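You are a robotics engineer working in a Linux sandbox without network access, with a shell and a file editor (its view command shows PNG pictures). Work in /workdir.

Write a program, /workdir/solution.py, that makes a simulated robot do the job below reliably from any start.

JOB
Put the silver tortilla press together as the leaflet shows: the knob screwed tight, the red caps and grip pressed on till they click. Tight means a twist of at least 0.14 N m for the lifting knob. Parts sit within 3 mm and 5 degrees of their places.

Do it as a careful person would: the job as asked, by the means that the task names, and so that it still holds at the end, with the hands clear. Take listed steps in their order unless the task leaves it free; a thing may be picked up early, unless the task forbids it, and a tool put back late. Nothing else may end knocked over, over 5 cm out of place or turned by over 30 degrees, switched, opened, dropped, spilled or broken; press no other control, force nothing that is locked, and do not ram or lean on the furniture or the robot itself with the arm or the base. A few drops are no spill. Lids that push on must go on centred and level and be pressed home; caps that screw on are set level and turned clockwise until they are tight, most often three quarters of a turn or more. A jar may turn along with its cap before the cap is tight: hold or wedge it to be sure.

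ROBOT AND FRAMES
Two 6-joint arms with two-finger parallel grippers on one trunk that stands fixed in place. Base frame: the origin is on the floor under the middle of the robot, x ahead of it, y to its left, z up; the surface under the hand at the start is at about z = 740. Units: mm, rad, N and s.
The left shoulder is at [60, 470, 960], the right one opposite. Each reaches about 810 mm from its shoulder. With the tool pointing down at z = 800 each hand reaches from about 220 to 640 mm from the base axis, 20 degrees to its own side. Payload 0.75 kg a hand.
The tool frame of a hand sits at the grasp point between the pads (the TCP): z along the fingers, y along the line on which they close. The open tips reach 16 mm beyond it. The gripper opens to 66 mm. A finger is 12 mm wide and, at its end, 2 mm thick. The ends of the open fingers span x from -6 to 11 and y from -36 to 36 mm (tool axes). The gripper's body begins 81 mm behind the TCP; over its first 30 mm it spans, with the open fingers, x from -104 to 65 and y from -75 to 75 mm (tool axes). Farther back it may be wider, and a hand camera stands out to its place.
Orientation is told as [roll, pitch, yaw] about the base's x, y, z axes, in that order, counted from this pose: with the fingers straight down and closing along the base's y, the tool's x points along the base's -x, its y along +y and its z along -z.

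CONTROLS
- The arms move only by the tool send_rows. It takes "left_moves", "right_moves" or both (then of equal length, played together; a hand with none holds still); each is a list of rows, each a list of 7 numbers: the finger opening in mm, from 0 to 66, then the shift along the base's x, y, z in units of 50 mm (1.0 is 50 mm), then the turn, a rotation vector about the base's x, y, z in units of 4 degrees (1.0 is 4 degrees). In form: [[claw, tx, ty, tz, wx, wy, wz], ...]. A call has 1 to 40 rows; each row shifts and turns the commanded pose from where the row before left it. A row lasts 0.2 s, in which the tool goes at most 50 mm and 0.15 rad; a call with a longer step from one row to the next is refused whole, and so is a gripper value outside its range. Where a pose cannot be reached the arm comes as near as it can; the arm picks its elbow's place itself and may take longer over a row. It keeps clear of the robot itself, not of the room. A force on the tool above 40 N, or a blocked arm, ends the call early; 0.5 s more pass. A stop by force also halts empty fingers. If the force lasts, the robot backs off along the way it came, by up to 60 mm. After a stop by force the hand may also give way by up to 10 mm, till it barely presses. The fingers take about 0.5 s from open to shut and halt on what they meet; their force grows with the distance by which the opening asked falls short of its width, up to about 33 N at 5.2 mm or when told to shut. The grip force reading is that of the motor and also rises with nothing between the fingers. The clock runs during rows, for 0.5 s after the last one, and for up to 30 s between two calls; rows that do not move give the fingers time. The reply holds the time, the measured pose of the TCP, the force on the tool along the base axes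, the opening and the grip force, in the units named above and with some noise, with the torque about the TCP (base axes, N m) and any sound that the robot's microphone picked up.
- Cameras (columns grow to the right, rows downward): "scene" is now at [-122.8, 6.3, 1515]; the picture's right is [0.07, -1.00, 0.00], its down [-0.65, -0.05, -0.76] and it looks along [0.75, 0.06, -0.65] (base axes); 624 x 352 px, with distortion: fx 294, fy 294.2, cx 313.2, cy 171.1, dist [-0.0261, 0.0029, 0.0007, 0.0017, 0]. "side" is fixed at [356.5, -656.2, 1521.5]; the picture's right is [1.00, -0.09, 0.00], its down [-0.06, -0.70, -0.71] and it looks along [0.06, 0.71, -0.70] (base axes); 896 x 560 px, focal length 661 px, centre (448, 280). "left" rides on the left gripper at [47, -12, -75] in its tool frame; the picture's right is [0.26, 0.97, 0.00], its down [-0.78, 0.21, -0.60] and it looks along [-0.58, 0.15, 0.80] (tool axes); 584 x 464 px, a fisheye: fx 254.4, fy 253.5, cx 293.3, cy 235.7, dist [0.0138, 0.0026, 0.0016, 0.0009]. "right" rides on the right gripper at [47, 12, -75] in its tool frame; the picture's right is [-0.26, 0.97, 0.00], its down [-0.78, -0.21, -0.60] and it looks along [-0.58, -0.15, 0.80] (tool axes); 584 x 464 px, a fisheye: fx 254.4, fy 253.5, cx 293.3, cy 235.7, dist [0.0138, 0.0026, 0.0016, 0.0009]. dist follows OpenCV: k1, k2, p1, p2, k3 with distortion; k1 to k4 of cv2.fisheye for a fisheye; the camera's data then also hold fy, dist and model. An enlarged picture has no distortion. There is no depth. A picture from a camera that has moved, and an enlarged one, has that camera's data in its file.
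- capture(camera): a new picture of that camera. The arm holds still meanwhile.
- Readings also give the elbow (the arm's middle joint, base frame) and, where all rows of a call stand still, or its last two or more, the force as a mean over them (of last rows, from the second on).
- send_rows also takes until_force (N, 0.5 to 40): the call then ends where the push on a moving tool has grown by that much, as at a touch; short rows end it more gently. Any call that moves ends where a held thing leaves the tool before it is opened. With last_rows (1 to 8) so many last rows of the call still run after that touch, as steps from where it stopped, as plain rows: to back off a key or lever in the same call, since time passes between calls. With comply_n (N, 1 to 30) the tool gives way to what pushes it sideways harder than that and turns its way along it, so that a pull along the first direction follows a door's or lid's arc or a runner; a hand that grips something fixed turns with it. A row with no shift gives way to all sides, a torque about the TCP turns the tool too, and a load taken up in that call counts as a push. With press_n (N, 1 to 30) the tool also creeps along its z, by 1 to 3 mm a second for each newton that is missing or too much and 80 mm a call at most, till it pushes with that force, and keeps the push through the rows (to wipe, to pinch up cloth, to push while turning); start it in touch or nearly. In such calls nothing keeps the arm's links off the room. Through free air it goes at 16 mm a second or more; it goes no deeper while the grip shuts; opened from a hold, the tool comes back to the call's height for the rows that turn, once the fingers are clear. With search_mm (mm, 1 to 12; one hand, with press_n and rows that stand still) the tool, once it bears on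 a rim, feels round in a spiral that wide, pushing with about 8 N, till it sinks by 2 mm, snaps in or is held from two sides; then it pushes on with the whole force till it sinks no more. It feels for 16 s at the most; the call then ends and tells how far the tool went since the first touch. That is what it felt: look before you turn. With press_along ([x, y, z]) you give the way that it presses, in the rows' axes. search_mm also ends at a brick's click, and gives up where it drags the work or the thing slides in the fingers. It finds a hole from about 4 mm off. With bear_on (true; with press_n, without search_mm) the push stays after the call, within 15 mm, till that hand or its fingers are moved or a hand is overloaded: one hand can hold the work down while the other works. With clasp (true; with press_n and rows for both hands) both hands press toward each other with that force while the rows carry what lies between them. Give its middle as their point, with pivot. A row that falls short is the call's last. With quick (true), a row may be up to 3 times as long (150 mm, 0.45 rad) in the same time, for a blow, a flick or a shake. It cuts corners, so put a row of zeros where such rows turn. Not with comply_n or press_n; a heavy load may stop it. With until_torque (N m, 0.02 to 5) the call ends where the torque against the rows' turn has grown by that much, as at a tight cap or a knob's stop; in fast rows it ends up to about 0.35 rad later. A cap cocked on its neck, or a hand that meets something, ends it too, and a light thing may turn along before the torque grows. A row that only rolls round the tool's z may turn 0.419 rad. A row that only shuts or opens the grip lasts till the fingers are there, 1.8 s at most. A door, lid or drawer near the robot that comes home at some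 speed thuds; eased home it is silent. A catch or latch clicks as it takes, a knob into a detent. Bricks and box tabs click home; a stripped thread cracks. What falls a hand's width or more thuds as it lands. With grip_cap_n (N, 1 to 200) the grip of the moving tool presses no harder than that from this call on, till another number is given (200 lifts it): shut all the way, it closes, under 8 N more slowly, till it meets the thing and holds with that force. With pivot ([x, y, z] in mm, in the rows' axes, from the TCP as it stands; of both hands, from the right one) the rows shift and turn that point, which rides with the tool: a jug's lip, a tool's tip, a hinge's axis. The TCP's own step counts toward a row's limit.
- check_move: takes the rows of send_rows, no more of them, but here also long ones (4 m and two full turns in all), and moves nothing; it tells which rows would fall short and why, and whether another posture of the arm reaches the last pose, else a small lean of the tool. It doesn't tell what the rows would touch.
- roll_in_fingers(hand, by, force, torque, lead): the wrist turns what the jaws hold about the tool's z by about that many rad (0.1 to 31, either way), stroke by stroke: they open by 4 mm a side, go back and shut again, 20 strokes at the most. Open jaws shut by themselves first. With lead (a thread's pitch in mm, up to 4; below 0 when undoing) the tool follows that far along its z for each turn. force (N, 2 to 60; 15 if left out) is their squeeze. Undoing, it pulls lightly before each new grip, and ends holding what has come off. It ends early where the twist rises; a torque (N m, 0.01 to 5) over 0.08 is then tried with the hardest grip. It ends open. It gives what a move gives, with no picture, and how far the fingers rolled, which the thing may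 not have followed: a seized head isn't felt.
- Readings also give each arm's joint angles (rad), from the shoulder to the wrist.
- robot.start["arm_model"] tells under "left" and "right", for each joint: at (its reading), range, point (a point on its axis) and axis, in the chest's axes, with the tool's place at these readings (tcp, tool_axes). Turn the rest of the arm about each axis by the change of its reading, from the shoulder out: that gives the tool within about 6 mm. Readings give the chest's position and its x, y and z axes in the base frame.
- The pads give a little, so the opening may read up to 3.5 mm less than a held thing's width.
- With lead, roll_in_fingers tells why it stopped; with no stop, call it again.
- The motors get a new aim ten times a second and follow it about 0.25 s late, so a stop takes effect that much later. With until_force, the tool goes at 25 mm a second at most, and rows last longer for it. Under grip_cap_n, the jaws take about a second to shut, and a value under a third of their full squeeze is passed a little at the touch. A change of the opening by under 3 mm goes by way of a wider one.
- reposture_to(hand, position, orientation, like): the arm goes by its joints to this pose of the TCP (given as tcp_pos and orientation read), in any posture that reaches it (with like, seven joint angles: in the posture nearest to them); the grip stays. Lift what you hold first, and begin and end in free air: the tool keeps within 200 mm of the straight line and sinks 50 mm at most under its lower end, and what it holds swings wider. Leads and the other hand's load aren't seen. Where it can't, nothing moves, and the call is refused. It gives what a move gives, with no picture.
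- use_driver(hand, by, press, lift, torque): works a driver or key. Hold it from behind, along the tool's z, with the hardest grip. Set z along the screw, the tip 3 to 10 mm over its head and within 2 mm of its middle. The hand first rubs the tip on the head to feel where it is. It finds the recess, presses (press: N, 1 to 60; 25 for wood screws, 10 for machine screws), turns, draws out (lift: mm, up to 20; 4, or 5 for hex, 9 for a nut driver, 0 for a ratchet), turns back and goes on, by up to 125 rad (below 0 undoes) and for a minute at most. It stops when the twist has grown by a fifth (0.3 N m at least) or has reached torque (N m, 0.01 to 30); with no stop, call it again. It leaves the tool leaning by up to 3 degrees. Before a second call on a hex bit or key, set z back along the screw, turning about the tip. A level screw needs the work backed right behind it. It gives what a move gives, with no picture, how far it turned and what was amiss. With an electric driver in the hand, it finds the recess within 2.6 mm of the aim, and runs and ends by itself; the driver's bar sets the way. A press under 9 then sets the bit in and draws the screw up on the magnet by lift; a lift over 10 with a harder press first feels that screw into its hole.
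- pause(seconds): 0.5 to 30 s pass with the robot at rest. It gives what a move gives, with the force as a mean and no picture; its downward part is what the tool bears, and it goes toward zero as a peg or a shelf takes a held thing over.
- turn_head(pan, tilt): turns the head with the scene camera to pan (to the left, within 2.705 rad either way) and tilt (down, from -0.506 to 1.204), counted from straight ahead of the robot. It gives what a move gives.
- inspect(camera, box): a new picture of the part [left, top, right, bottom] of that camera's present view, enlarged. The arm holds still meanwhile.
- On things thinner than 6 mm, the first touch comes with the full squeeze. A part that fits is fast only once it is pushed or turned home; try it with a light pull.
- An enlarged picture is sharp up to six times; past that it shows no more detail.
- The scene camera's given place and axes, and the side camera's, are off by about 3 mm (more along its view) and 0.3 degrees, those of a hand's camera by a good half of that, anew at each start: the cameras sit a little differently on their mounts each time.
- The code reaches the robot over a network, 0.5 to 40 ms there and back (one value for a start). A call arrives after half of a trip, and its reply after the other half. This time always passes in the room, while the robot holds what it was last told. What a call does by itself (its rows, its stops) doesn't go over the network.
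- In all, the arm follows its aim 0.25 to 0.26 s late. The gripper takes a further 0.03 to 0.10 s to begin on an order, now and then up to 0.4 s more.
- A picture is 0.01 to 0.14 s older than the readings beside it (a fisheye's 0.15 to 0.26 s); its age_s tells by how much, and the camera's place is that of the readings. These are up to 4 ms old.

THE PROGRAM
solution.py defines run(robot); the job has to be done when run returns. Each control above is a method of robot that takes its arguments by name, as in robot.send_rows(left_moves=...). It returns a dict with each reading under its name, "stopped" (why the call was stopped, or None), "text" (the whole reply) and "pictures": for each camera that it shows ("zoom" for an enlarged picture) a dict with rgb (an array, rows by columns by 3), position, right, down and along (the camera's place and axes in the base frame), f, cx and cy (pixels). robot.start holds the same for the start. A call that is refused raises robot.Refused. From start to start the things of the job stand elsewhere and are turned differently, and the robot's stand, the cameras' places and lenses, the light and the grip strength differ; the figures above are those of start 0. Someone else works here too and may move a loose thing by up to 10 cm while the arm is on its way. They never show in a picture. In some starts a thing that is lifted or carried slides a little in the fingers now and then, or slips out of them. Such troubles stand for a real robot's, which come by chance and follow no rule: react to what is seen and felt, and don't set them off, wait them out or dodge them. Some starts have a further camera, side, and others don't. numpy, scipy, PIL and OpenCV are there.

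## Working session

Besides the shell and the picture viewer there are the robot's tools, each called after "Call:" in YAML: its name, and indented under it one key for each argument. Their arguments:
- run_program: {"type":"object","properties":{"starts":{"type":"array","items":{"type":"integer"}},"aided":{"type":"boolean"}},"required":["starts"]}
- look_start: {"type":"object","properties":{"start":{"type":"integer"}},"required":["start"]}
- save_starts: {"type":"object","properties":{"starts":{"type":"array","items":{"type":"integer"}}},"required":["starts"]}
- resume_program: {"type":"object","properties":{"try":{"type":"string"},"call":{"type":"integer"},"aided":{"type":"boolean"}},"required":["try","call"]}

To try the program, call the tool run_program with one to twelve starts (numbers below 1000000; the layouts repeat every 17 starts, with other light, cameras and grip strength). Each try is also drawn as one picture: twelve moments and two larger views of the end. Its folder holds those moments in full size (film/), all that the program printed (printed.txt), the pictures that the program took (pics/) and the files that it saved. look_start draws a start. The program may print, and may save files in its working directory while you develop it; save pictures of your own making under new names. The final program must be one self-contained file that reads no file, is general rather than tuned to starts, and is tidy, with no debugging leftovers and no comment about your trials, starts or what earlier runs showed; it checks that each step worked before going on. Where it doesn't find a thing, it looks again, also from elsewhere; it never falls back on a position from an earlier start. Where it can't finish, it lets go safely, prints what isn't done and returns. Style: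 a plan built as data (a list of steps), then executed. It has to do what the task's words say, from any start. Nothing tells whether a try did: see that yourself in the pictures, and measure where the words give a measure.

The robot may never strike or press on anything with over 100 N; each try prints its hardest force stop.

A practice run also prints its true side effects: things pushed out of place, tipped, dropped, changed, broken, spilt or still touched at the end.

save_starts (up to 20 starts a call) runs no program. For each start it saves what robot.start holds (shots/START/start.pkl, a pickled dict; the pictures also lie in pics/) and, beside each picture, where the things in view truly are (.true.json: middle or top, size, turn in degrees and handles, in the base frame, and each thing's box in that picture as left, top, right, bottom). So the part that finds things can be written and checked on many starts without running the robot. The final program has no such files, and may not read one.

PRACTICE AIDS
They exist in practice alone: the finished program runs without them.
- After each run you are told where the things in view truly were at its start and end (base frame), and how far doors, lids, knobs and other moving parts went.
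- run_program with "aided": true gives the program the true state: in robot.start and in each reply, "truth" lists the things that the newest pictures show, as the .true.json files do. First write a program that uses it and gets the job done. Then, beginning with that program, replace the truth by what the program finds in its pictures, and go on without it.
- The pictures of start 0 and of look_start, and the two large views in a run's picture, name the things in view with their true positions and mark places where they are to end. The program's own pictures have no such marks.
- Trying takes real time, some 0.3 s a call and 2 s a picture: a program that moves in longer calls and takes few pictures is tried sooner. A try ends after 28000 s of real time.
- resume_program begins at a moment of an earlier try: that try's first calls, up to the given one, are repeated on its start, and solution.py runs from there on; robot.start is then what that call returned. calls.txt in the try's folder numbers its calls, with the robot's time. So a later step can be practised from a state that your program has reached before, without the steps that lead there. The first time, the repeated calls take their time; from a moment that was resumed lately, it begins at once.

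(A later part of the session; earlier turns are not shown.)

View /workdir/pics/a.png

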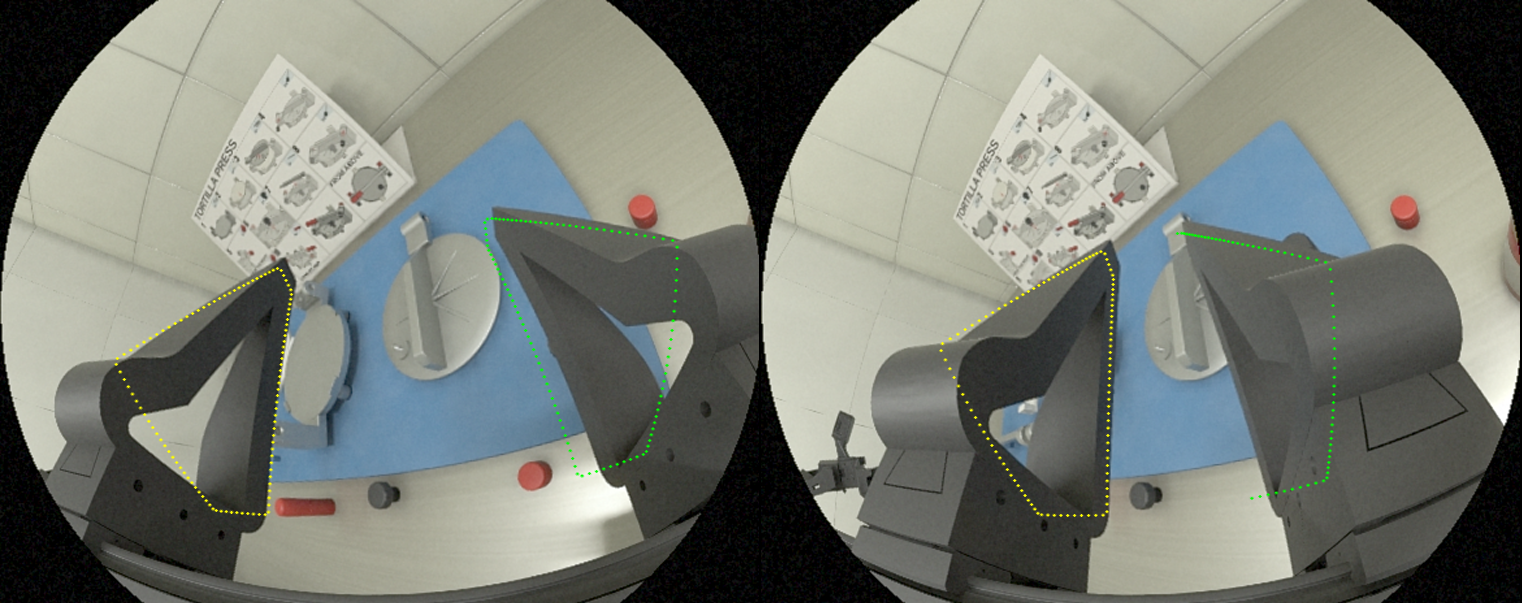

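```bash
cd /workdir && ls && wc -l src/* dev/*
```

```text
dev
pics
runs
shots
solution.py
src
start0
   95 src/k_arm.py
   76 src/k_cam.py
  123 src/k_fit.py
   63 src/k_geom.py
   56 src/k_kin.py
  155 src/k_solid.py
   22 dev/e1.py
   23 dev/e2.py
   25 dev/e3.py
   21 dev/e4.py
   15 dev/e5.py
   15 dev/h.py
   76 dev/lib.py
    9 dev/m1.py
   12 dev/m2.py
   13 dev/m3.py
    9 dev/m4.py
   25 dev/m5.py
   18 dev/m6.py
   53 dev/models.py
   14 dev/mont.py
  918 total
```

```bash
cd /workdir && cat src/k_geom.py src/k_cam.py src/k_solid.py src/k_fit.py
```

```text
import cv2
import numpy as np
from scipy.spatial import ConvexHull
from scipy.spatial.transform import Rotation

X, Y, Z = np.eye(3)
DOWN = np.diag([-1.0, 1.0, -1.0])


def vec(*a):
    return np.array(a, float)


def unit(v):
    v = np.asarray(v, float)
    return v / (np.linalg.norm(v, axis=-1, keepdims=True) + 1e-12)


def norm(v):
    return float(np.linalg.norm(v))


def rot(w):
    x, y, z = w
    a = (x * x + y * y + z * z) ** 0.5
    if a < 1e-12:
        return np.eye(3)
    k = np.array([[0, -z, y], [z, 0, -x], [-y, x, 0]]) / a
    return np.eye(3) + np.sin(a) * k + (1 - np.cos(a)) * k @ k


def rotvec(R):
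    return Rotation.from_matrix(R).as_rotvec()


def pose(R=None, p=(0, 0, 0)):
    T = np.eye(4)
    if R is not None:
        T[:3, :3] = R
    T[:3, 3] = p
    return T


def inv(T):
    return pose(T[:3, :3].T, -T[:3, :3].T @ T[:3, 3])


def apply(T, p):
    return np.asarray(p, float) @ T[:3, :3].T + T[:3, 3]


def shifted(T, d):
    return pose(T[:3, :3], T[:3, 3] + d)


def tool_frame(z, y):
    z = unit(z)
    y = unit(y - (y @ z) * z)
    return np.column_stack([np.cross(y, z), y, z])


def wrap(a):
    return (a + np.pi) % (2 * np.pi) - np.pi
class View:
    """A picture with its camera: projects points of the base frame and casts rays."""

    def __init__(self, pic):
        self.rgb = pic['rgb']
        self.height, self.width = self.rgb.shape[:2]
        u, _, vt = np.linalg.svd(np.column_stack([pic['right'], pic['down'], pic['along']]))
        self.T = pose(u @ vt, pic['position'])
        self.f = vec(pic['f'], pic.get('fy', pic['f']))
        self.c = vec(pic['cx'], pic['cy']) - 0.5
        self.model = pic.get('model') if pic.get('dist') is not None else None
        self.dist = np.array(pic['dist'], float) if self.model else None
        self.levels = {}

    def level(self, n, tone='any'):
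        """The picture halved n times, as colours with the dark tones spread or as the strength of one tone."""
        if (n, tone) not in self.levels:
            if n:
                image = cv2.pyrDown(self.level(n - 1, tone))
            elif tone == 'red':
                c = self.level(0)
                image = 1.5 * np.clip(c[..., 0] - np.maximum(c[..., 1], c[..., 2]), 0, 90)
            elif tone == 'dark':
                image = -1.5 * self.level(0).max(-1)
            else:
                image = 16 * np.sqrt(cv2.GaussianBlur(self.rgb.astype(np.float32), (0, 0), 0.8) + 8)
            self.levels[n, tone] = image
        return self.levels[n, tone]

    def pixels(self, q):
        """Pixels of points given in the camera's frame."""
        if self.model == 'fisheye':
            r = np.hypot(q[..., 0], q[..., 1]) + 1e-9
            t = np.arctan2(r, q[..., 2])
            k, t2 = self.dist, t * t
            xy = q[..., :2] * (t * (1 + t2 * (k[0] + t2 * (k[1] + t2 * (k[2] + t2 * k[3])))) / r)[..., None]
        else:
            xy = q[..., :2] / np.maximum(q[..., 2:], 1e-3)
            if self.model:
                k1, k2, p1, p2, k3 = self.dist
                x, y = xy[..., 0], xy[..., 1]
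                r2 = np.minimum(x * x + y * y, 4.0)
                g = 1 + r2 * (k1 + r2 * (k2 + r2 * k3))
                xy = np.stack([x * g + 2 * p1 * x * y + p2 * (r2 + 2 * x * x),
                               y * g + p1 * (r2 + 2 * y * y) + 2 * p2 * x * y], -1)
        return xy * self.f + self.c

    def project(self, p):
        return self.pixels(apply(inv(self.T), p))

    def rays(self, uv):
        xy = (np.asarray(uv, float) - self.c) / self.f
        if self.model == 'fisheye':
            td = np.linalg.norm(xy, axis=-1, keepdims=True) + 1e-9
            k, t = self.dist, td
            for _ in range(6):
                t2 = t * t
                t = td / (1 + t2 * (k[0] + t2 * (k[1] + t2 * (k[2] + t2 * k[3]))))
            q = np.concatenate([xy / td * np.sin(t), np.cos(t)], -1)
        else:
            q = np.concatenate([xy, np.ones(xy.shape[:-1] + (1,))], -1)
            for _ in range(6 if self.model else 0):
                q[..., :2] += xy - (self.pixels(q) - self.c) / self.f
        return unit(q) @ self.T[:3, :3].T

    def on_level(self, uv, z):
        d = self.rays(uv)
        return self.T[:3, 3] + d * ((z - self.T[2, 3]) / d[..., 2])[..., None]

    def inside(self, uv, margin=0):
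        return ((uv[..., 0] >= margin) & (uv[..., 0] <= self.width - 1 - margin)
                & (uv[..., 1] >= margin) & (uv[..., 1] <= self.height - 1 - margin))

    def sample(self, image, uv):
        uv = uv.astype(np.float32)
        return cv2.remap(image, uv[..., 0], uv[..., 1], cv2.INTER_LINEAR, borderMode=cv2.BORDER_REPLICATE)
def across(a):
    u = unit(np.cross(a, X if abs(a[0]) < 0.8 else Y))
    return u, np.cross(a, u)


class Solid:
    """A part as a union of convex hulls and turned pieces, with the edges that a camera sees of it."""

    def __init__(self, step, tone='any'):
        self.step, self.tone = step, tone
        self.hulls, self.rods, self.cones, self.rows = [], [], [], []

    def _edge(self, p, t, n1, n2, fillet, inner):
        """inner: weight of the edge where it is not on the outline."""
        tail = np.tile([fillet, inner], (len(p), 1))
        self.rows.append(np.hstack([p] + [np.broadcast_to(a, p.shape) for a in (t, n1, n2)] + [tail]))

    def hull(self, points, fillet=0.0, inner=1.0):
        h = ConvexHull(points)
        eq = h.equations
        self.hulls.append(eq[np.sort(np.unique(eq.round(3) + 0.0, axis=0, return_index=True)[1])])
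        seen = {}
        for i, around in enumerate(h.neighbors):
            for j in around:
                if eq[i, :3] @ eq[j, :3] < 0.995:
                    pair = sorted((eq[i, :3], eq[j, :3]), key=lambda n: n @ (1.0, 0.37, 0.11))
                    seen[tuple(sorted(set(h.simplices[i]) & set(h.simplices[j])))] = pair
        for (a, b), (n1, n2) in sorted(seen.items()):
            a, b = h.points[a], h.points[b]
            n = int(norm(b - a) / self.step + 0.63)
            if n:
                self._edge(a + np.outer((np.arange(n) + 0.5) / n, b - a), unit(b - a), n1, n2, fillet, inner)
        return self

    def box(self, xs, ys, zs, fillet=0.0, inner=1.0, T=np.eye(4)):
        return self.hull(apply(T, [(x, y, z) for x in xs for y in ys for z in zs]), fillet, inner)

    def prism(self, xs, outline, fillet=0.0, inner=1.0, T=np.eye(4)):
        return self.hull(apply(T, [(x, y, z) for x in xs for y, z in outline]), fillet, inner)

    def _circle(self, axis, r):
        u, v = across(axis)
        n = max(14, int(2 * np.pi * r / self.step + 0.37))
        a = (np.arange(n)[:, None] + 0.31) * 2 * np.pi / n
        return np.cos(a) * u + np.sin(a) * v, np.cos(a) * v - np.sin(a) * u

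    def turned(self, origin, axis, profile):
        """profile: (height, radius, fillet, inner) of each corner, in rising height."""
        origin = np.array(origin, float)
        line = [(profile[0][0], 0.0)] + [c[:2] for c in profile] + [(profile[-1][0], 0.0)]
        normals = [unit([a[1] - b[1], b[0] - a[0]]) for a, b in zip(line, line[1:])]
        for i, (h, r, fillet, inner) in enumerate(profile):
            out, along = self._circle(axis, r)
            n1, n2 = (n[0] * axis + n[1] * out for n in normals[i:i + 2])
            self._edge(origin + h * axis + r * out, along, n1, n2, fillet, inner)
        for a, b in zip(profile, profile[1:]):
            if b[0] > a[0]:
                self.rods.append([*origin, *axis, a[0], b[0], min(a[1], b[1]) - 0.25 * max(a[2], b[2])])
                self.cones.append((origin, axis, a, b))
        return self

    def rod(self, origin, axis, heights, r, fillet=0.0, inner=1.0):
        return self.turned(origin, axis, [(h, r, fillet, inner) for h in heights])

    def ring(self, centre, normal, r, inner=1.0):
        """A circle drawn on a face, such as the mouth of a hole."""
        out, along = self._circle(normal, r)
        self._edge(centre + r * out, along, normal, normal, 0.0, inner)
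        return self

    def done(self):
        """Packs the pieces and drops the edges that are buried or lie flush in the union."""
        most = max([len(h) for h in self.hulls] + [1])
        self.planes = np.array([np.vstack([h] + [h[:1]] * (most - len(h))) for h in self.hulls]).reshape(-1, most, 4)
        self.rods = np.array(self.rods).reshape(-1, 9)
        self.every = rows = np.vstack(self.rows)
        p, t, n1, n2 = (rows[:, i:i + 3] for i in (0, 3, 6, 9))
        mark = (n1 * n2).sum(1) > 0.9999
        probes = [p + 0.4 * n + 1.2 * np.cross(n, t) * np.sign((np.cross(n, t) * m).sum(1))[:, None]
                  for n, m in ((n1, n2), (n2, n1))]
        flush = np.any([self.depth(q - 0.8 * n) > 0 for q, n in zip(probes, (n1, n2))], 0)
        buried = self.depth(p + 0.5 * unit(n1 + n2)) > 0
        self.keep = ~buried & (mark | ~flush)
        self.edges = rows[self.keep]
        self.centre = (p.min(0) + p.max(0)) / 2
        self.radius = np.linalg.norm(p - self.centre, axis=1).max()
        return self

    def _radial(self, p):
        d = p[:, None] - self.rods[:, :3]
        h = (d * self.rods[:, 3:6]).sum(-1)
        return h, d - h[..., None] * self.rods[:, 3:6]

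    def depth(self, p):
        """How deep the points lie in the part; outside, minus about their distance from it."""
        inside = [-(np.einsum('hkc,nc->nhk', self.planes[..., :3], p) + self.planes[..., 3]).max(-1)]
        h, out = self._radial(p)
        inside.append(np.minimum(np.minimum(h - self.rods[:, 6], self.rods[:, 7] - h),
                                 self.rods[:, 8] - np.linalg.norm(out, axis=-1)))
        return np.hstack(inside).max(1)

    def hides(self, p, eye, shrink=0.45):
        """Whether the part lies between each point and the eye."""
        hidden = np.zeros(len(p), bool)
        if len(self.planes):
            flat = self.planes.reshape(-1, 4)
            a = (p @ flat[:, :3].T + flat[:, 3] + shrink).reshape(len(p), *self.planes.shape[:2])
            b = self.planes[..., :3] @ eye + self.planes[..., 3] + shrink
            t = a / (a - b + 1e-9)
            enter = np.where(a > 0, np.where(b > 0, 2.0, t), 0.0).max(-1)
            leave = np.where((a <= 0) & (b > 0), t, 1.0).min(-1)
            hidden |= (enter < leave).any(1)
        if len(self.rods):
            h, out = self._radial(p)
            h1, out1 = self._radial(eye[None])
            d = out1 - out
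            a, b = (d * d).sum(-1) + 1e-9, (d * out).sum(-1)
            root = b * b - a * ((out * out).sum(-1) - (self.rods[:, 8] - shrink) ** 2)
            span = np.sqrt(np.maximum(root, 0))
            t0, t1 = ((self.rods[:, k] + s - h) / (h1 - h + 1e-9) for k, s in ((6, shrink), (7, -shrink)))
            enter = np.maximum(np.maximum((-b - span) / a, np.minimum(t0, t1)), 0)
            leave = np.minimum(np.minimum((-b + span) / a, np.maximum(t0, t1)), 1)
            hidden |= (enter < leave).any(1)
        return hidden

    def outline(self, eye):
        """Edge points as seen from the eye, with tangents, weights and, on the outline, outward normals."""
        e = self.edges
        p, t, n1, n2, fillet = e[:, :3], e[:, 3:6], e[:, 6:9], e[:, 9:12], e[:, 12:13]
        look = unit(eye - p)
        f1, f2 = (n1 * look).sum(1), (n2 * look).sum(1)
        rim = (f1 * f2 < 0)[:, None]
        side = unit(np.cross(t, look))
        side *= np.sign((side * (n1 + n2)).sum(1))[:, None]
        core = p - fillet * (n1 + n2) / (1.0 + (n1 * n2).sum(1))[:, None]
        found = [np.hstack([core + fillet * np.where(rim, side, unit(n1 + n2)), t, side * rim,
                            np.where(rim, 1.0, e[:, 13:]) * (np.maximum(f1, f2) > 0.08)[:, None]])]
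        for origin, axis, a, b in self.cones:
            n = int((b[0] - a[0] - a[2] - b[2]) / self.step + 0.63)
            if n < 1:
                continue
            d = eye - origin
            flat = d - (d @ axis) * axis
            slope = (b[1] - a[1]) / (b[0] - a[0])
            c = (a[1] + slope * (d @ axis - a[0])) / (norm(flat) + 1e-9)
            h = a[0] + a[2] + (np.arange(n)[:, None] + 0.5) / n * (b[0] - a[0] - a[2] - b[2])
            u = unit(flat)
            w = vec(axis[1] * u[2] - axis[2] * u[1], axis[2] * u[0] - axis[0] * u[2], axis[0] * u[1] - axis[1] * u[0])
            for sign in (1, -1):
                out = c * u + sign * np.sqrt(max(1 - c * c, 0)) * w
                row = np.empty((n, 10))
                row[:, :3] = origin + h * axis + (a[1] + slope * (h - a[0])) * out
                row[:, 3:] = [*unit(axis + slope * out), *unit(out - slope * axis), abs(c) < 0.97]
                found.append(row)
        return np.vstack(found)
class Frame:
    """A pose in its parent's frame, which a fit may change within a spread (mm and rad, its own axes)."""

    def __init__(self, T, spread=None, parent=None, solid=None):
        self.T, self.start, self.parent, self.solid = T.copy(), T.copy(), parent, solid
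        self.spread = None if spread is None else np.repeat(spread, 6 // len(spread)).astype(float)
        self.score = self.count = 0.0

    @property
    def world(self):
        return self.T if self.parent is None else self.parent.world @ self.T

    def loose(self):
        above = [] if self.parent is None else self.parent.loose()
        return above + ([] if self.spread is None else [self])

    def moved(self):
        d = inv(self.start) @ self.T
        return np.r_[d[:3, 3], rotvec(d[:3, :3])]


def visible_edges(view, camera, body, blockers):
    """The body's edge points that the view shows: (points, tangents, outward normals, weights) in the camera."""
    eye = camera.world[:3, 3]
    T = body.world
    e = body.solid.outline(apply(inv(T), eye))
    M = inv(camera.world) @ T
    q = apply(M, e[:, :3])
    e = e[(e[:, 9] > 0) & (q[:, 2] > 8) & view.inside(view.pixels(q), 4)]
    if body.solid.tone != 'any':
        e = e[np.abs(e[:, 6:9]).sum(1) + (e[:, 9] > 0.99) > 0]
    for other in [body] + [b for b in blockers if b is not body]:
        back = inv(other.world)
        if len(e):
            e = e[~other.solid.hides(apply(back @ T, e[:, :3]), apply(back, eye))]
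    return apply(M, e[:, :3]), e[:, 3:6] @ M[:3, :3].T, e[:, 6:9] @ M[:3, :3].T, e[:, 9]


class Match:
    """Picture edges found across the edges of one body in one view."""

    def __init__(self, view, camera, body, blockers, reach):
        self.view, self.camera, self.body = view, camera, body
        q, t, out, self.weight = visible_edges(view, camera, body, blockers)
        self.local = apply(inv(body.world) @ camera.world, q)
        if not len(q):
            return
        self.uv = view.pixels(q)
        along = unit(view.pixels(q + 0.2 * t) - self.uv)
        self.normal = along[:, ::-1] * (1, -1)
        facing = np.sign(((view.pixels(q + 0.2 * out) - self.uv) * self.normal).sum(1))
        self.scale = view.f[0] / np.median(np.linalg.norm(q, axis=1))
        step = max(0.6, reach * self.scale / 9)
        level = int(np.clip(np.log2(step) + 0.3, 0, 3))
        s = np.arange(-24, 25) * step
        image = view.level(level, body.solid.tone)
        centre = self.uv[:, None] + s[:, None] * self.normal[:, None]
        gap = max(1.5, step) * along[:, None]
        lanes = [view.sample(image, (centre + k * gap) / 2 ** level).reshape(len(q), len(s), -1) for k in (-1, 0, 1)]
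        mean = sum(lanes) / 3
        slope = (mean[:, 2:] - mean[:, :-2]) / (2 * step / 2 ** level)
        g = np.linalg.norm(slope, axis=-1)
        crossing = np.linalg.norm(lanes[2] - lanes[0], axis=-1)[:, 1:-1] / (2 * max(1.5, step) / 2 ** level)
        clean = np.maximum(g - 1.2 * crossing, 0)
        if body.solid.tone != 'any':
            clean *= slope[..., 0] * facing[:, None] <= 0
        lo, mid, hi = g[:, :-2], g[:, 1:-1], g[:, 2:]
        peak = (mid > lo) & (mid >= hi)
        clean = clean[:, 1:-1] ** 2
        self.strength = peak * clean / (clean + 16.0)
        self.offset = s[2:-2] + step * np.clip(0.5 * (lo - hi) / np.minimum(lo - 2 * mid + hi, -1e-6), -0.5, 0.5)
        best = np.argsort(-self.strength, axis=1)[:, :10]
        self.strength, self.offset = (np.take_along_axis(a, best, 1) for a in (self.strength, self.offset))

    def pull(self, reach):
        """For each point, the pixels to its likely edge and the trust in them."""
        q = apply(inv(self.camera.world) @ self.body.world, self.local)
        uv = self.view.pixels(q)
        gap = self.offset - ((uv - self.uv) * self.normal).sum(1)[:, None]
        sigma = max(reach * self.scale, 0.9)
        a = self.strength * np.exp(-0.5 * (gap / sigma) ** 2)
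        total = a.sum(1) + 1e-9
        slope = np.stack([((self.view.pixels(q + 0.05 * e) - uv) * self.normal).sum(1) / 0.05 for e in (X, Y, Z)], 1)
        return (a * gap).sum(1) / total, self.weight * total / (total + 0.25), slope, sigma, a.max(1)

    def rows(self, slope, frames):
        p = apply(self.body.world, self.local)
        slope = slope @ self.camera.world[:3, :3].T
        J = np.zeros((len(p), 6 * len(frames)))
        for sign, chain in ((1, self.body.loose()), (-1, self.camera.loose())):
            for f in chain:
                T, i = f.world, 6 * frames.index(f)
                s = slope @ T[:3, :3]
                J[:, i:i + 6] += sign * np.hstack([s, np.cross(apply(inv(T), p), s)])
        return J


def fit(shots, bodies, blockers=(), reach=6.0, finest=0.25):
    """Moves the loose frames till the bodies' edges lie on those of the (view, camera) shots; scores each body."""
    blockers = list(bodies) + list(blockers)
    frames = list(dict.fromkeys(f for x in list(bodies) + [c for _, c in shots] for f in x.loose()))
    prior = np.concatenate([np.maximum(f.spread, 1e-5) for f in frames] + [[]]) ** -2.0
    while True:
        matches = [m for m in (Match(v, c, b, blockers, reach) for v, c in shots for b in bodies) if len(m.local)]
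        for _ in range(4 if frames else 0):
            H = np.diag(prior)
            g = -prior * np.concatenate([f.moved() for f in frames])
            for m in matches:
                gap, trust, slope, sigma, _ = m.pull(reach)
                J = m.rows(slope, frames)
                w = trust / (2.0 * sigma) ** 2
                H += (J.T * w) @ J
                g += (J.T * w) @ gap
            for f, d in zip(frames, 1.3 * np.linalg.solve(H, g).reshape(-1, 6)):
                f.T = f.T @ pose(rot(d[3:]), d[:3])
        if reach <= finest:
            break
        reach = max(reach * 0.55, finest)
    for b in bodies:
        mine = [m for m in matches if m.body is b]
        b.count = sum(m.weight.sum() for m in mine)
        b.score = sum(m.weight @ m.pull(1.3 * reach)[4] for m in mine) / (b.count + 3)
    return matches
```

```bash
cd /workdir && cat src/k_kin.py src/k_arm.py dev/h.py dev/lib.py dev/models.py
```

```text
UPPER_ARM, FOREARM, HAND, ELBOW_BEND = 305.94, 300.0, 199.7, 0.1974
LIMITS = np.array([[-3.05, 3.05], [-1.81, 1.22], [0.2, 3.10], [-3.05, 3.05], [-1.83, 2.19], [-3.05, 3.05]])


class Chain:
    """Kinematics of one arm; q holds waist, shoulder, elbow, forearm roll, wrist pitch and wrist roll."""

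    def __init__(self, side):
        self.sign = 1 if side == 'right' else -1
        self.shoulder = vec(60, -470 * self.sign, 960)

    def links(self, q):
        """Elbow, wrist, forearm axes and tool pose."""
        waist = rot(Z * self.sign * q[0])
        elbow = self.shoulder + waist @ rot(Y * (q[1] + ELBOW_BEND)) @ Z * UPPER_ARM
        fore = waist @ rot(Y * (q[1] + q[2]))
        wrist = elbow + fore[:, 2] * FOREARM
        R = fore @ rot(Z * self.sign * q[3]) @ rot(Y * q[4]) @ rot(Z * self.sign * q[5])
        return elbow, wrist, fore, pose(R, wrist + R[:, 2] * HAND)

    def forward(self, q):
        return self.links(q)[3]

    def jacobian(self, q):
        elbow, wrist, fore, T = self.links(q)
        bend = fore @ rot(Z * self.sign * q[3]) @ Y
        axes = np.array([Z * self.sign, fore[:, 1], fore[:, 1], fore[:, 2] * self.sign, bend, T[:3, 2] * self.sign])
        points = np.array([self.shoulder, self.shoulder, elbow, wrist, wrist, wrist])
        return np.vstack([np.cross(axes, T[:3, 3] - points).T, axes.T])

    def stretch(self, T):
        return norm(T[:3, 3] - HAND * T[:3, 2] - self.shoulder)

    def solve(self, T, margin=0.0):
        """The postures that reach the pose, the joints that far within their limits."""
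        w = T[:3, 3] - HAND * T[:3, 2] - self.shoulder
        d = norm(w)
        if not 120 < d < UPPER_ARM + FOREARM - 0.5:
            return []
        heading = np.arctan2(w[1], w[0])
        upper = np.arccos(w[2] / d) - np.arccos((UPPER_ARM ** 2 + d * d - FOREARM ** 2) / (2 * UPPER_ARM * d))
        fore = upper + np.arccos((d * d - UPPER_ARM ** 2 - FOREARM ** 2) / (2 * UPPER_ARM * FOREARM))
        M = (rot(Z * heading) @ rot(Y * fore)).T @ T[:3, :3]
        found = []
        for s in (1, -1):
            q = vec(self.sign * heading, upper - ELBOW_BEND, fore - upper + ELBOW_BEND,
                    self.sign * np.arctan2(s * M[1, 2], s * M[0, 2]), s * np.arccos(np.clip(M[2, 2], -1, 1)),
                    self.sign * np.arctan2(s * M[2, 1], -s * M[2, 0]))
            if (q > LIMITS[:, 0] + margin).all() and (q < LIMITS[:, 1] - margin).all():
                found.append(q)
        return found

    def near(self, T, q, margin=0.0):
        """The posture for the pose that lies next to q, or None."""
        found = [p for p in self.solve(T, margin) if np.abs(p - q)[3:].max() < 1.5]
        return min(found, key=lambda p: norm(p - q)) if found else None
class Arm:
    """One arm: keeps the commanded pose, and leads each joint by its friction so that the tool lands where asked."""

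    def __init__(self, robot, side, reply):
        self.robot, self.side, self.chain = robot, side, Chain(side)
        self.band = vec(2.5, 18.5, 5.5, 1.5, 2, 1) * 1e-3
        self.claw = 66.0
        self.heading = np.zeros(6)
        self.read(reply)
        self.aim = self.q.copy()

    def read(self, reply):
        s = self.side
        self.reply = reply
        self.T = pose(Rotation.from_euler('xyz', reply[s + '_orientation']).as_matrix() @ DOWN, reply[s + '_tcp_pos'])
        self.q = np.delete(reply[s + '_joint angles'], 2)
        self.force = np.array(reply[s + '_contact_force'])
        self.torque = np.array(reply[s + '_wrist_torque'])
        self.width = reply[s + '_gripper_width']

    def rows(self, aims):
        rows, T = [], self.chain.forward(self.aim)
        for q in aims:
            N = self.chain.forward(q)
            d, w = N[:3, 3] - T[:3, 3], rotvec(N[:3, :3] @ T[:3, :3].T)
            n = int(max(1, np.ceil(norm(d) / 49), np.ceil(norm(w) / 0.147)))
            rows += [[float(self.claw), *(d / n / 50).tolist(), *(np.degrees(w) / n / 4).tolist()]] * n
            T = N
        return rows

    def send(self, rows, **options):
        reply = self.robot.send_rows(**{self.side + '_moves': rows}, **options)
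        self.read(reply)
        log('send', self.side, len(rows), options, reply)
        return reply

    def follow(self, path, still=0, **options):
        """Plays a path of postures, one a row; tells whether it ran to its end."""
        before, turned_at, heading, aims = self.q.copy(), self.q.copy(), self.heading.copy(), []
        q, last = self.q, self.aim
        for p in path:
            moves = np.abs(p - q) > 0.9e-3
            turned_at = np.where(moves & (np.sign(p - q) != heading), q, turned_at)
            heading = np.where(moves, np.sign(p - q), heading)
            last = np.where(moves, p + self.band * heading, last)
            q = np.where(moves, p, q)
            aims.append(last)
        rows = self.rows(aims + aims[-1:] * still)
        for i in range(0, len(rows), 40):
            reply = self.send(rows[i:i + 40], **options)
            if reply['stopped'] or 'out of reach' in reply['text']:
                self.aim, self.heading = self.q.copy(), np.zeros(6)
                return False
        moved = (self.q - turned_at) * heading > 2.2e-3
        log('follow', self.side, before, path[-1], self.q, self.aim, last, self.heading, heading, moved, self.band.copy())
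        self.aim = np.where(moved, self.q + self.band * heading, np.clip(last, self.q - self.band, self.q + self.band))
        self.heading = np.where(moved | (heading == self.heading), heading, 0)
        return True

    def line(self, T, step=30.0, turn=0.12, start=None):
        """Postures along the straight way to a pose, or None where the arm cannot follow it."""
        q = self.q if start is None else start
        A = self.chain.forward(q)
        d, w = T[:3, 3] - A[:3, 3], rotvec(T[:3, :3] @ A[:3, :3].T)
        n, path = int(max(1, np.ceil(norm(d) / step), np.ceil(norm(w) / turn))), []
        for k in range(1, n + 1):
            q = self.chain.near(pose(rot(w * k / n) @ A[:3, :3], A[:3, 3] + d * k / n), q)
            if q is None:
                return None
            path.append(q)
        return path

    def sweep(self, postures, step=42.0, turn=0.135):
        """Postures along the way by the joints through the given ones, eased at both ends."""
        knots = [self.q] + list(postures)
        fine = np.vstack([self.q] + [np.linspace(a, b, 13)[1:] for a, b in zip(knots, knots[1:])])
        poses = [self.chain.forward(q) for q in fine]
        cost = [max(norm(b[:3, 3] - a[:3, 3]) / step, norm(rotvec(b[:3, :3] @ a[:3, :3].T)) / turn,
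                    np.abs(p - q).max() / 0.25, 1e-6) for a, b, p, q in zip(poses, poses[1:], fine, fine[1:])]
        s = np.r_[0, np.cumsum(cost)]
        speed = np.r_[0.45, np.ones(max(0, int(np.ceil(s[-1] - 0.9)))), 0.45]
        at = np.cumsum(speed) / speed.sum() * s[-1]
        return list(np.column_stack([np.interp(at, s, fine[:, j]) for j in range(6)]))

    def settle(self, q, within=1.0, tries=3):
        """Corrects the posture till the tool is read within so many mm of its place."""
        for _ in range(tries):
            e = self.chain.jacobian(q) @ (q - self.q)
            if norm(e[:3]) < within and norm(e[3:]) < 0.012 * within:
                break
            self.follow([q])

    def grip(self, claw, wait=1, **options):
        self.claw = claw
        return self.send([[float(claw), 0, 0, 0, 0, 0, 0]] * wait, **options)
import pickle
LOG=[]
np.set_printoptions(precision=2, suppress=True, linewidth=200)
def log(*a):
    LOG.append(tuple({k:v for k,v in x.items() if k not in('pictures','truth','arm_model')} if isinstance(x,dict) else x for x in a))
def dump(): pickle.dump(LOG,open('log.pkl','wb'))
def err(T, C):
    return np.r_[T[:3,3]-C[:3,3], np.degrees(rotvec(T[:3,:3]@C[:3,:3].T))]
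def goto(a,T,within=1.5):
    qs=a.chain.solve(T)
    if not qs: print('unreachable',T[:3,3]); return False
    q=min(qs,key=lambda q:norm(q-a.q)); ok=a.follow(a.sweep([q])); a.settle(q,within); return ok
def zoom_at(robot,cam,view,p,half):
    u,v=view.project(np.array(p,float)); return robot.inspect(camera=cam,box=[int(max(0,u-half)),int(max(0,v-half)),int(min(view.width,u+half)),int(min(view.height,v+half))])
def tilted(head,tilt,roll=0): return rot(Z*head)@rot(Y*-tilt)@DOWN@rot(Z*roll)
import json,glob,pickle,sys,os
for _f in os.environ.get('MODS','k_geom k_cam k_solid k_fit').split():
    exec(compile(open(f'/workdir/src/{_f}.py').read(),_f,'exec'))
def load(f):
    d=json.load(open(f.replace('.png','.json'))); d['rgb']=cv2.imread(f)[:,:,::-1].copy(); return View(d)
def zooms(run): return sorted(glob.glob(f'/workdir/runs/{run}/pics/*zoom.png'))
def truth(s):
    th={}
    for f in glob.glob(f'/workdir/shots/{s}/pics/*.true.json'):
        for t in json.load(open(f))['things']:
            if 'yaw' in t: th[(t['name'],tuple(t['centre']))]=t
    return [th[k] for k in sorted(th)]
def plane_img(v,T,o,a,b,ra,rb,s=4,grid=10):
    A,B=np.meshgrid(np.arange(ra[0],ra[1],1/s),np.arange(rb[1],rb[0],-1/s))
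    P=apply(T,np.array(o)+A[...,None]*a+B[...,None]*b)
    im=v.sample(v.rgb,v.project(P))[:,:,::-1].copy()
    for x in range(int(np.ceil(ra[0]/grid))*grid,int(ra[1]),grid):
        for y in range(int(np.ceil(rb[0]/grid))*grid,int(rb[1]),grid):
            cv2.circle(im,(int((x-ra[0])*s),int((rb[1]-y)*s)),1,(0,255,255),-1)
        if x%(2*grid)==0: cv2.putText(im,str(x),(int((x-ra[0])*s)-8,10),0,0.35,(0,255,255),1)
    for y in range(int(np.ceil(rb[0]/grid))*grid,int(rb[1]),grid):
        if y%(2*grid)==0: cv2.putText(im,str(y),(0,int((rb[1]-y)*s)+3),0,0.35,(0,255,255),1)
    return im
def save(ims,name='a',axis=0):
    if axis==0:
        W=max(i.shape[1] for i in ims); im=np.vstack([np.pad(i,((0,2),(0,W-i.shape[1]),(0,0))) for i in ims])
    else:
        H=max(i.shape[0] for i in ims); im=np.hstack([np.pad(i,((0,H-i.shape[0]),(0,2),(0,0))) for i in ims])
    cv2.imwrite(f'/workdir/pics/{name}.png',im); return im
def overlay(v,cam,bodies,blockers=(),k=1.0,crop=False,cols=((0,255,255),(0,255,0),(255,0,255),(255,255,0),(0,128,255))):
    im=cv2.resize(v.rgb[:,:,::-1],None,fx=k,fy=k,interpolation=cv2.INTER_CUBIC); al=[]
    for i,b in enumerate(bodies):
        q=visible_edges(v,cam,b,list(bodies)+list(blockers))[0]
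        if len(q):
            uv=(v.pixels(q)+0.5)*k-0.5; al.append(uv)
            for u in uv: cv2.circle(im,(int(round(u[0]*16)),int(round(u[1]*16))),14,cols[i%len(cols)],-1,cv2.LINE_AA,4)
    if crop and al:
        uv=np.vstack(al); a=np.maximum(uv.min(0)-25,0).astype(int); b=(uv.max(0)+25).astype(int); im=im[a[1]:b[1],a[0]:b[0]]
    return im
def fitparams(build,P,free,items,reaches=(2,1,0.6,0.4,0.3,0.25,0.25),sig=1.5):
    """items: list of (view,camFrame,bodyFrame[,blockers]); shared shape parameters."""
    P=dict(P); P0=dict(P)
    for reach in reaches:
        S=build(**P); Ss=[]
        for k in free:
            S2=build(**{**P,k:P[k]+1e-3}); assert S2.every.shape==S.every.shape,k
            S2.edges=S2.every[S.keep]; Ss.append(S2)
        frames=list(dict.fromkeys(f for it in items for x in it[1:3] for f in x.loose()))
        n=6*len(frames); data=[]
        for it in items:
            v,c,b=it[:3]; b.solid=S; bl=list(it[3]) if len(it)>3 else []
            m=Match(v,c,b,[b]+bl,reach)
            if not len(m.local): continue
            eye=apply(inv(b.world),c.world[:3,3]); e=S.outline(eye)
            from scipy.spatial import cKDTree
            idx=cKDTree(e[:,:3]).query(m.local)[1]
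            D=np.stack([(S2.outline(eye)[idx,:3]-e[idx,:3])/1e-3 for S2 in Ss],-1); D[np.abs(D)>20]=0
            data.append((m,D))
        for _ in range(5):
            pr=np.concatenate([np.maximum(f.spread,1e-5) for f in frames]+[np.full(len(free),sig)])**-2.
            H=np.diag(pr); g=-pr*np.concatenate([f.moved() for f in frames]+[[P[k]-P0[k] for k in free]])
            for m,D in data:
                gap,trust,slope,sigma,_=m.pull(reach)
                J=np.hstack([m.rows(slope,frames),np.einsum('nc,nck->nk',slope@(inv(m.camera.world)@m.body.world)[:3,:3],D)])
                w=trust/(2*sigma)**2; H+=(J.T*w)@J; g+=(J.T*w)@gap
            d=np.linalg.solve(H,g)
            for f,x in zip(frames,d[:n].reshape(-1,6)): f.T=f.T@pose(rot(x[3:]),x[:3])
            for k,x in zip(free,d[n:]): P[k]+=x
            for m,D in data: m.local=m.local+D@d[n:]
    sd=np.sqrt(np.diag(np.linalg.inv(H)))[n:]
    print('  '.join(f'{k}={P[k]:.2f}({s:.2f})' for k,s in zip(free,sd)))
    S=build(**P)
    for it in items: it[2].solid=S
    return P
def tpose(t,dz=None):
    return pose(rot(Z*np.radians(t['yaw'])),(t['centre'][0],t['centre'][1],t['foot_top_z'][0]))
def turn(deg): return pose(rot(Z*np.radians(deg)))
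def base_model(R=86,top=26,bot=16.5,w=24.2,a0=12,a1=24,L=110,er=13,zl=44,zt=80,gl=16.3,gt=8.3,hole=5.8,lug=40,lr=80.6,lh=4.7,ll=12,foot=56,fr=9,f=1.1):
    s=Solid(3.0)
    s.rod((0,0,0),Z,(bot,top),R,0.3)
    for sy,zh,g in ((1,zl,gl),(-1,zt,gt)):
        s.box((-w,w),(sy*70,sy*(L-er+2)),(a0,a1),f,0.3)
        s.box((-w,w),(sy*(L-er),sy*(L+er)),(a0,zh-11),f,0.5)
        for sx in (-1,1):
            s.box((sx*g,sx*w),(sy*(L-er),sy*(L+er)),(zh-14,zh),f,0.5)
            s.rod((0,sy*L,zh),X,sorted((sx*g,sx*w)),er,f,0.6)
            for x,n in ((sx*w,sx),(sx*g,-sx)): s.ring(vec(x,sy*L,zh),n*X,hole)
            T=turn(sx*(90-lug) if sy>0 else 180+sx*(90-lug))
            s.prism((-ll,ll),[(lr,top-1),(lr,top+lh-3),(lr+3,top+lh),(lr+5,top+lh),(lr+5,top-1)],0.3,0.4,T)
            s.turned((sx*foot,sy*foot,0),Z,[(0,fr,0.3,1),(3,fr,0,1),(bot,fr-1,0,0)])
    return s.done()

import inspect
def defaults(f): return {k:float(p.default) for k,p in inspect.signature(f).parameters.items()}
def upper_model(R=80,h=8,f=2,rw=6,y0=-72,z0=30,y1=-64,top=40,y2=34,y3=74,bw=15.5,b0=71,bz0=6,bz1=18,L=110,kz=12,kr=11,kw=15.5,hole=5.8,sx=-50,sy=-35,sr=11,sh=12,st=25,tr=3,rf=1):
    s=Solid(3.0)
    s.turned((0,0,0),Z,[(0,R,0.8,0.5),(h,R,f,0.4)])
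    s.prism((-rw,rw),[(y0,h-1),(y0,z0),(y1,top),(y2,top),(y3,14),(y3,h-1)],rf,0.6)
    s.box((-bw,bw),(b0,L-5),(bz0,bz1),1.2,0.5)
    s.rod((0,L,kz),X,(-kw,kw),kr,0.5,0.7)
    for k in (-1,1): s.ring(vec(k*kw,L,kz),k*X,hole)
    s.rod((sx,sy,0),Z,(h-1,sh),sr,0.2,1).turned((sx,sy,0),Z,[(sh-1,tr,0,0),(st-1,tr,0,0.5),(st,tr-1,0,0.5)])
    return s.done()
def lower_model(R=80,h=6,t0=91,t1=103,w=14,top=28,f=1.5):
    s=Solid(3.0)
    s.rod((0,0,0),Z,(0,h),R,0.4,0.6)
    for k in (-1,1):
        s.box((k*70,k*t1),(-w,w),(0,h),0.5,0.4).box((k*t0,k*t1),(-w,w),(h-1,top),f,0.4)
    return s.done()
def lever_model(er=11,ew=8,bw=7,bh=8,end=165,tr=5,L=200,hole=5.8,f=1.2):
    s=Solid(2.5)
    s.rod((0,0,0),X,(-ew,ew),er,0.5,0.7).box((-bw,bw),(7,end),(-bh,bh),f,0.5)
    s.turned((0,0,0),Y,[(end-1,tr,0,0),(L-1.5,tr,0,0.5),(L,tr-1.5,0,0.5)])
    for k in (-1,1): s.ring(vec(k*ew,0,0),k*X,hole)
    return s.done()
def cap_model(R=11,h=18,f=2,f0=0.8):
    return Solid(1.6,'red').turned((0,0,0),Z,[(0,R,f0,0),(h,R,f,0)]).done()
def grip_model(R0=12,R1=12.5,h=78,f=5,f0=0.8):
    return Solid(2.0,'red').turned((0,0,0),Z,[(0,R0,f0,0),(h,R1,f,0)]).done()
def knob_model(r=9,n=13,R=14.7,h=27,f=2,f1=1):
    return Solid(1.6,'dark').rod((0,0,0),Z,(0,n+1),r,0.5,0).turned((0,0,0),Z,[(n,R,f1,0),(h,R,f,0)]).done()
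def head_model(R=10.8,h=22,f=0.6):
    return Solid(1.6,'dark').rod((0,0,0),Z,(80-h,80),R,f,0).done()
def finger_model(k=1,g=33,x0=-4.0,x1=6.0,tz=16,tt=2,a=-29,az=-50,b=21,bz=-37,toe=0.085,ta=19,tb=18):
    s=Solid(2.0,'dark')
    pts=[]
    for x,z,t in ((x0,tz,tt),(x1,tz,tt),(a,az,ta),(b,bz,tb)):
        y=g+(tz-z)*toe; pts+=[(x,k*y,z),(x,k*(y+t),z)]
    return s.hull(pts,0.2,0).done()
```

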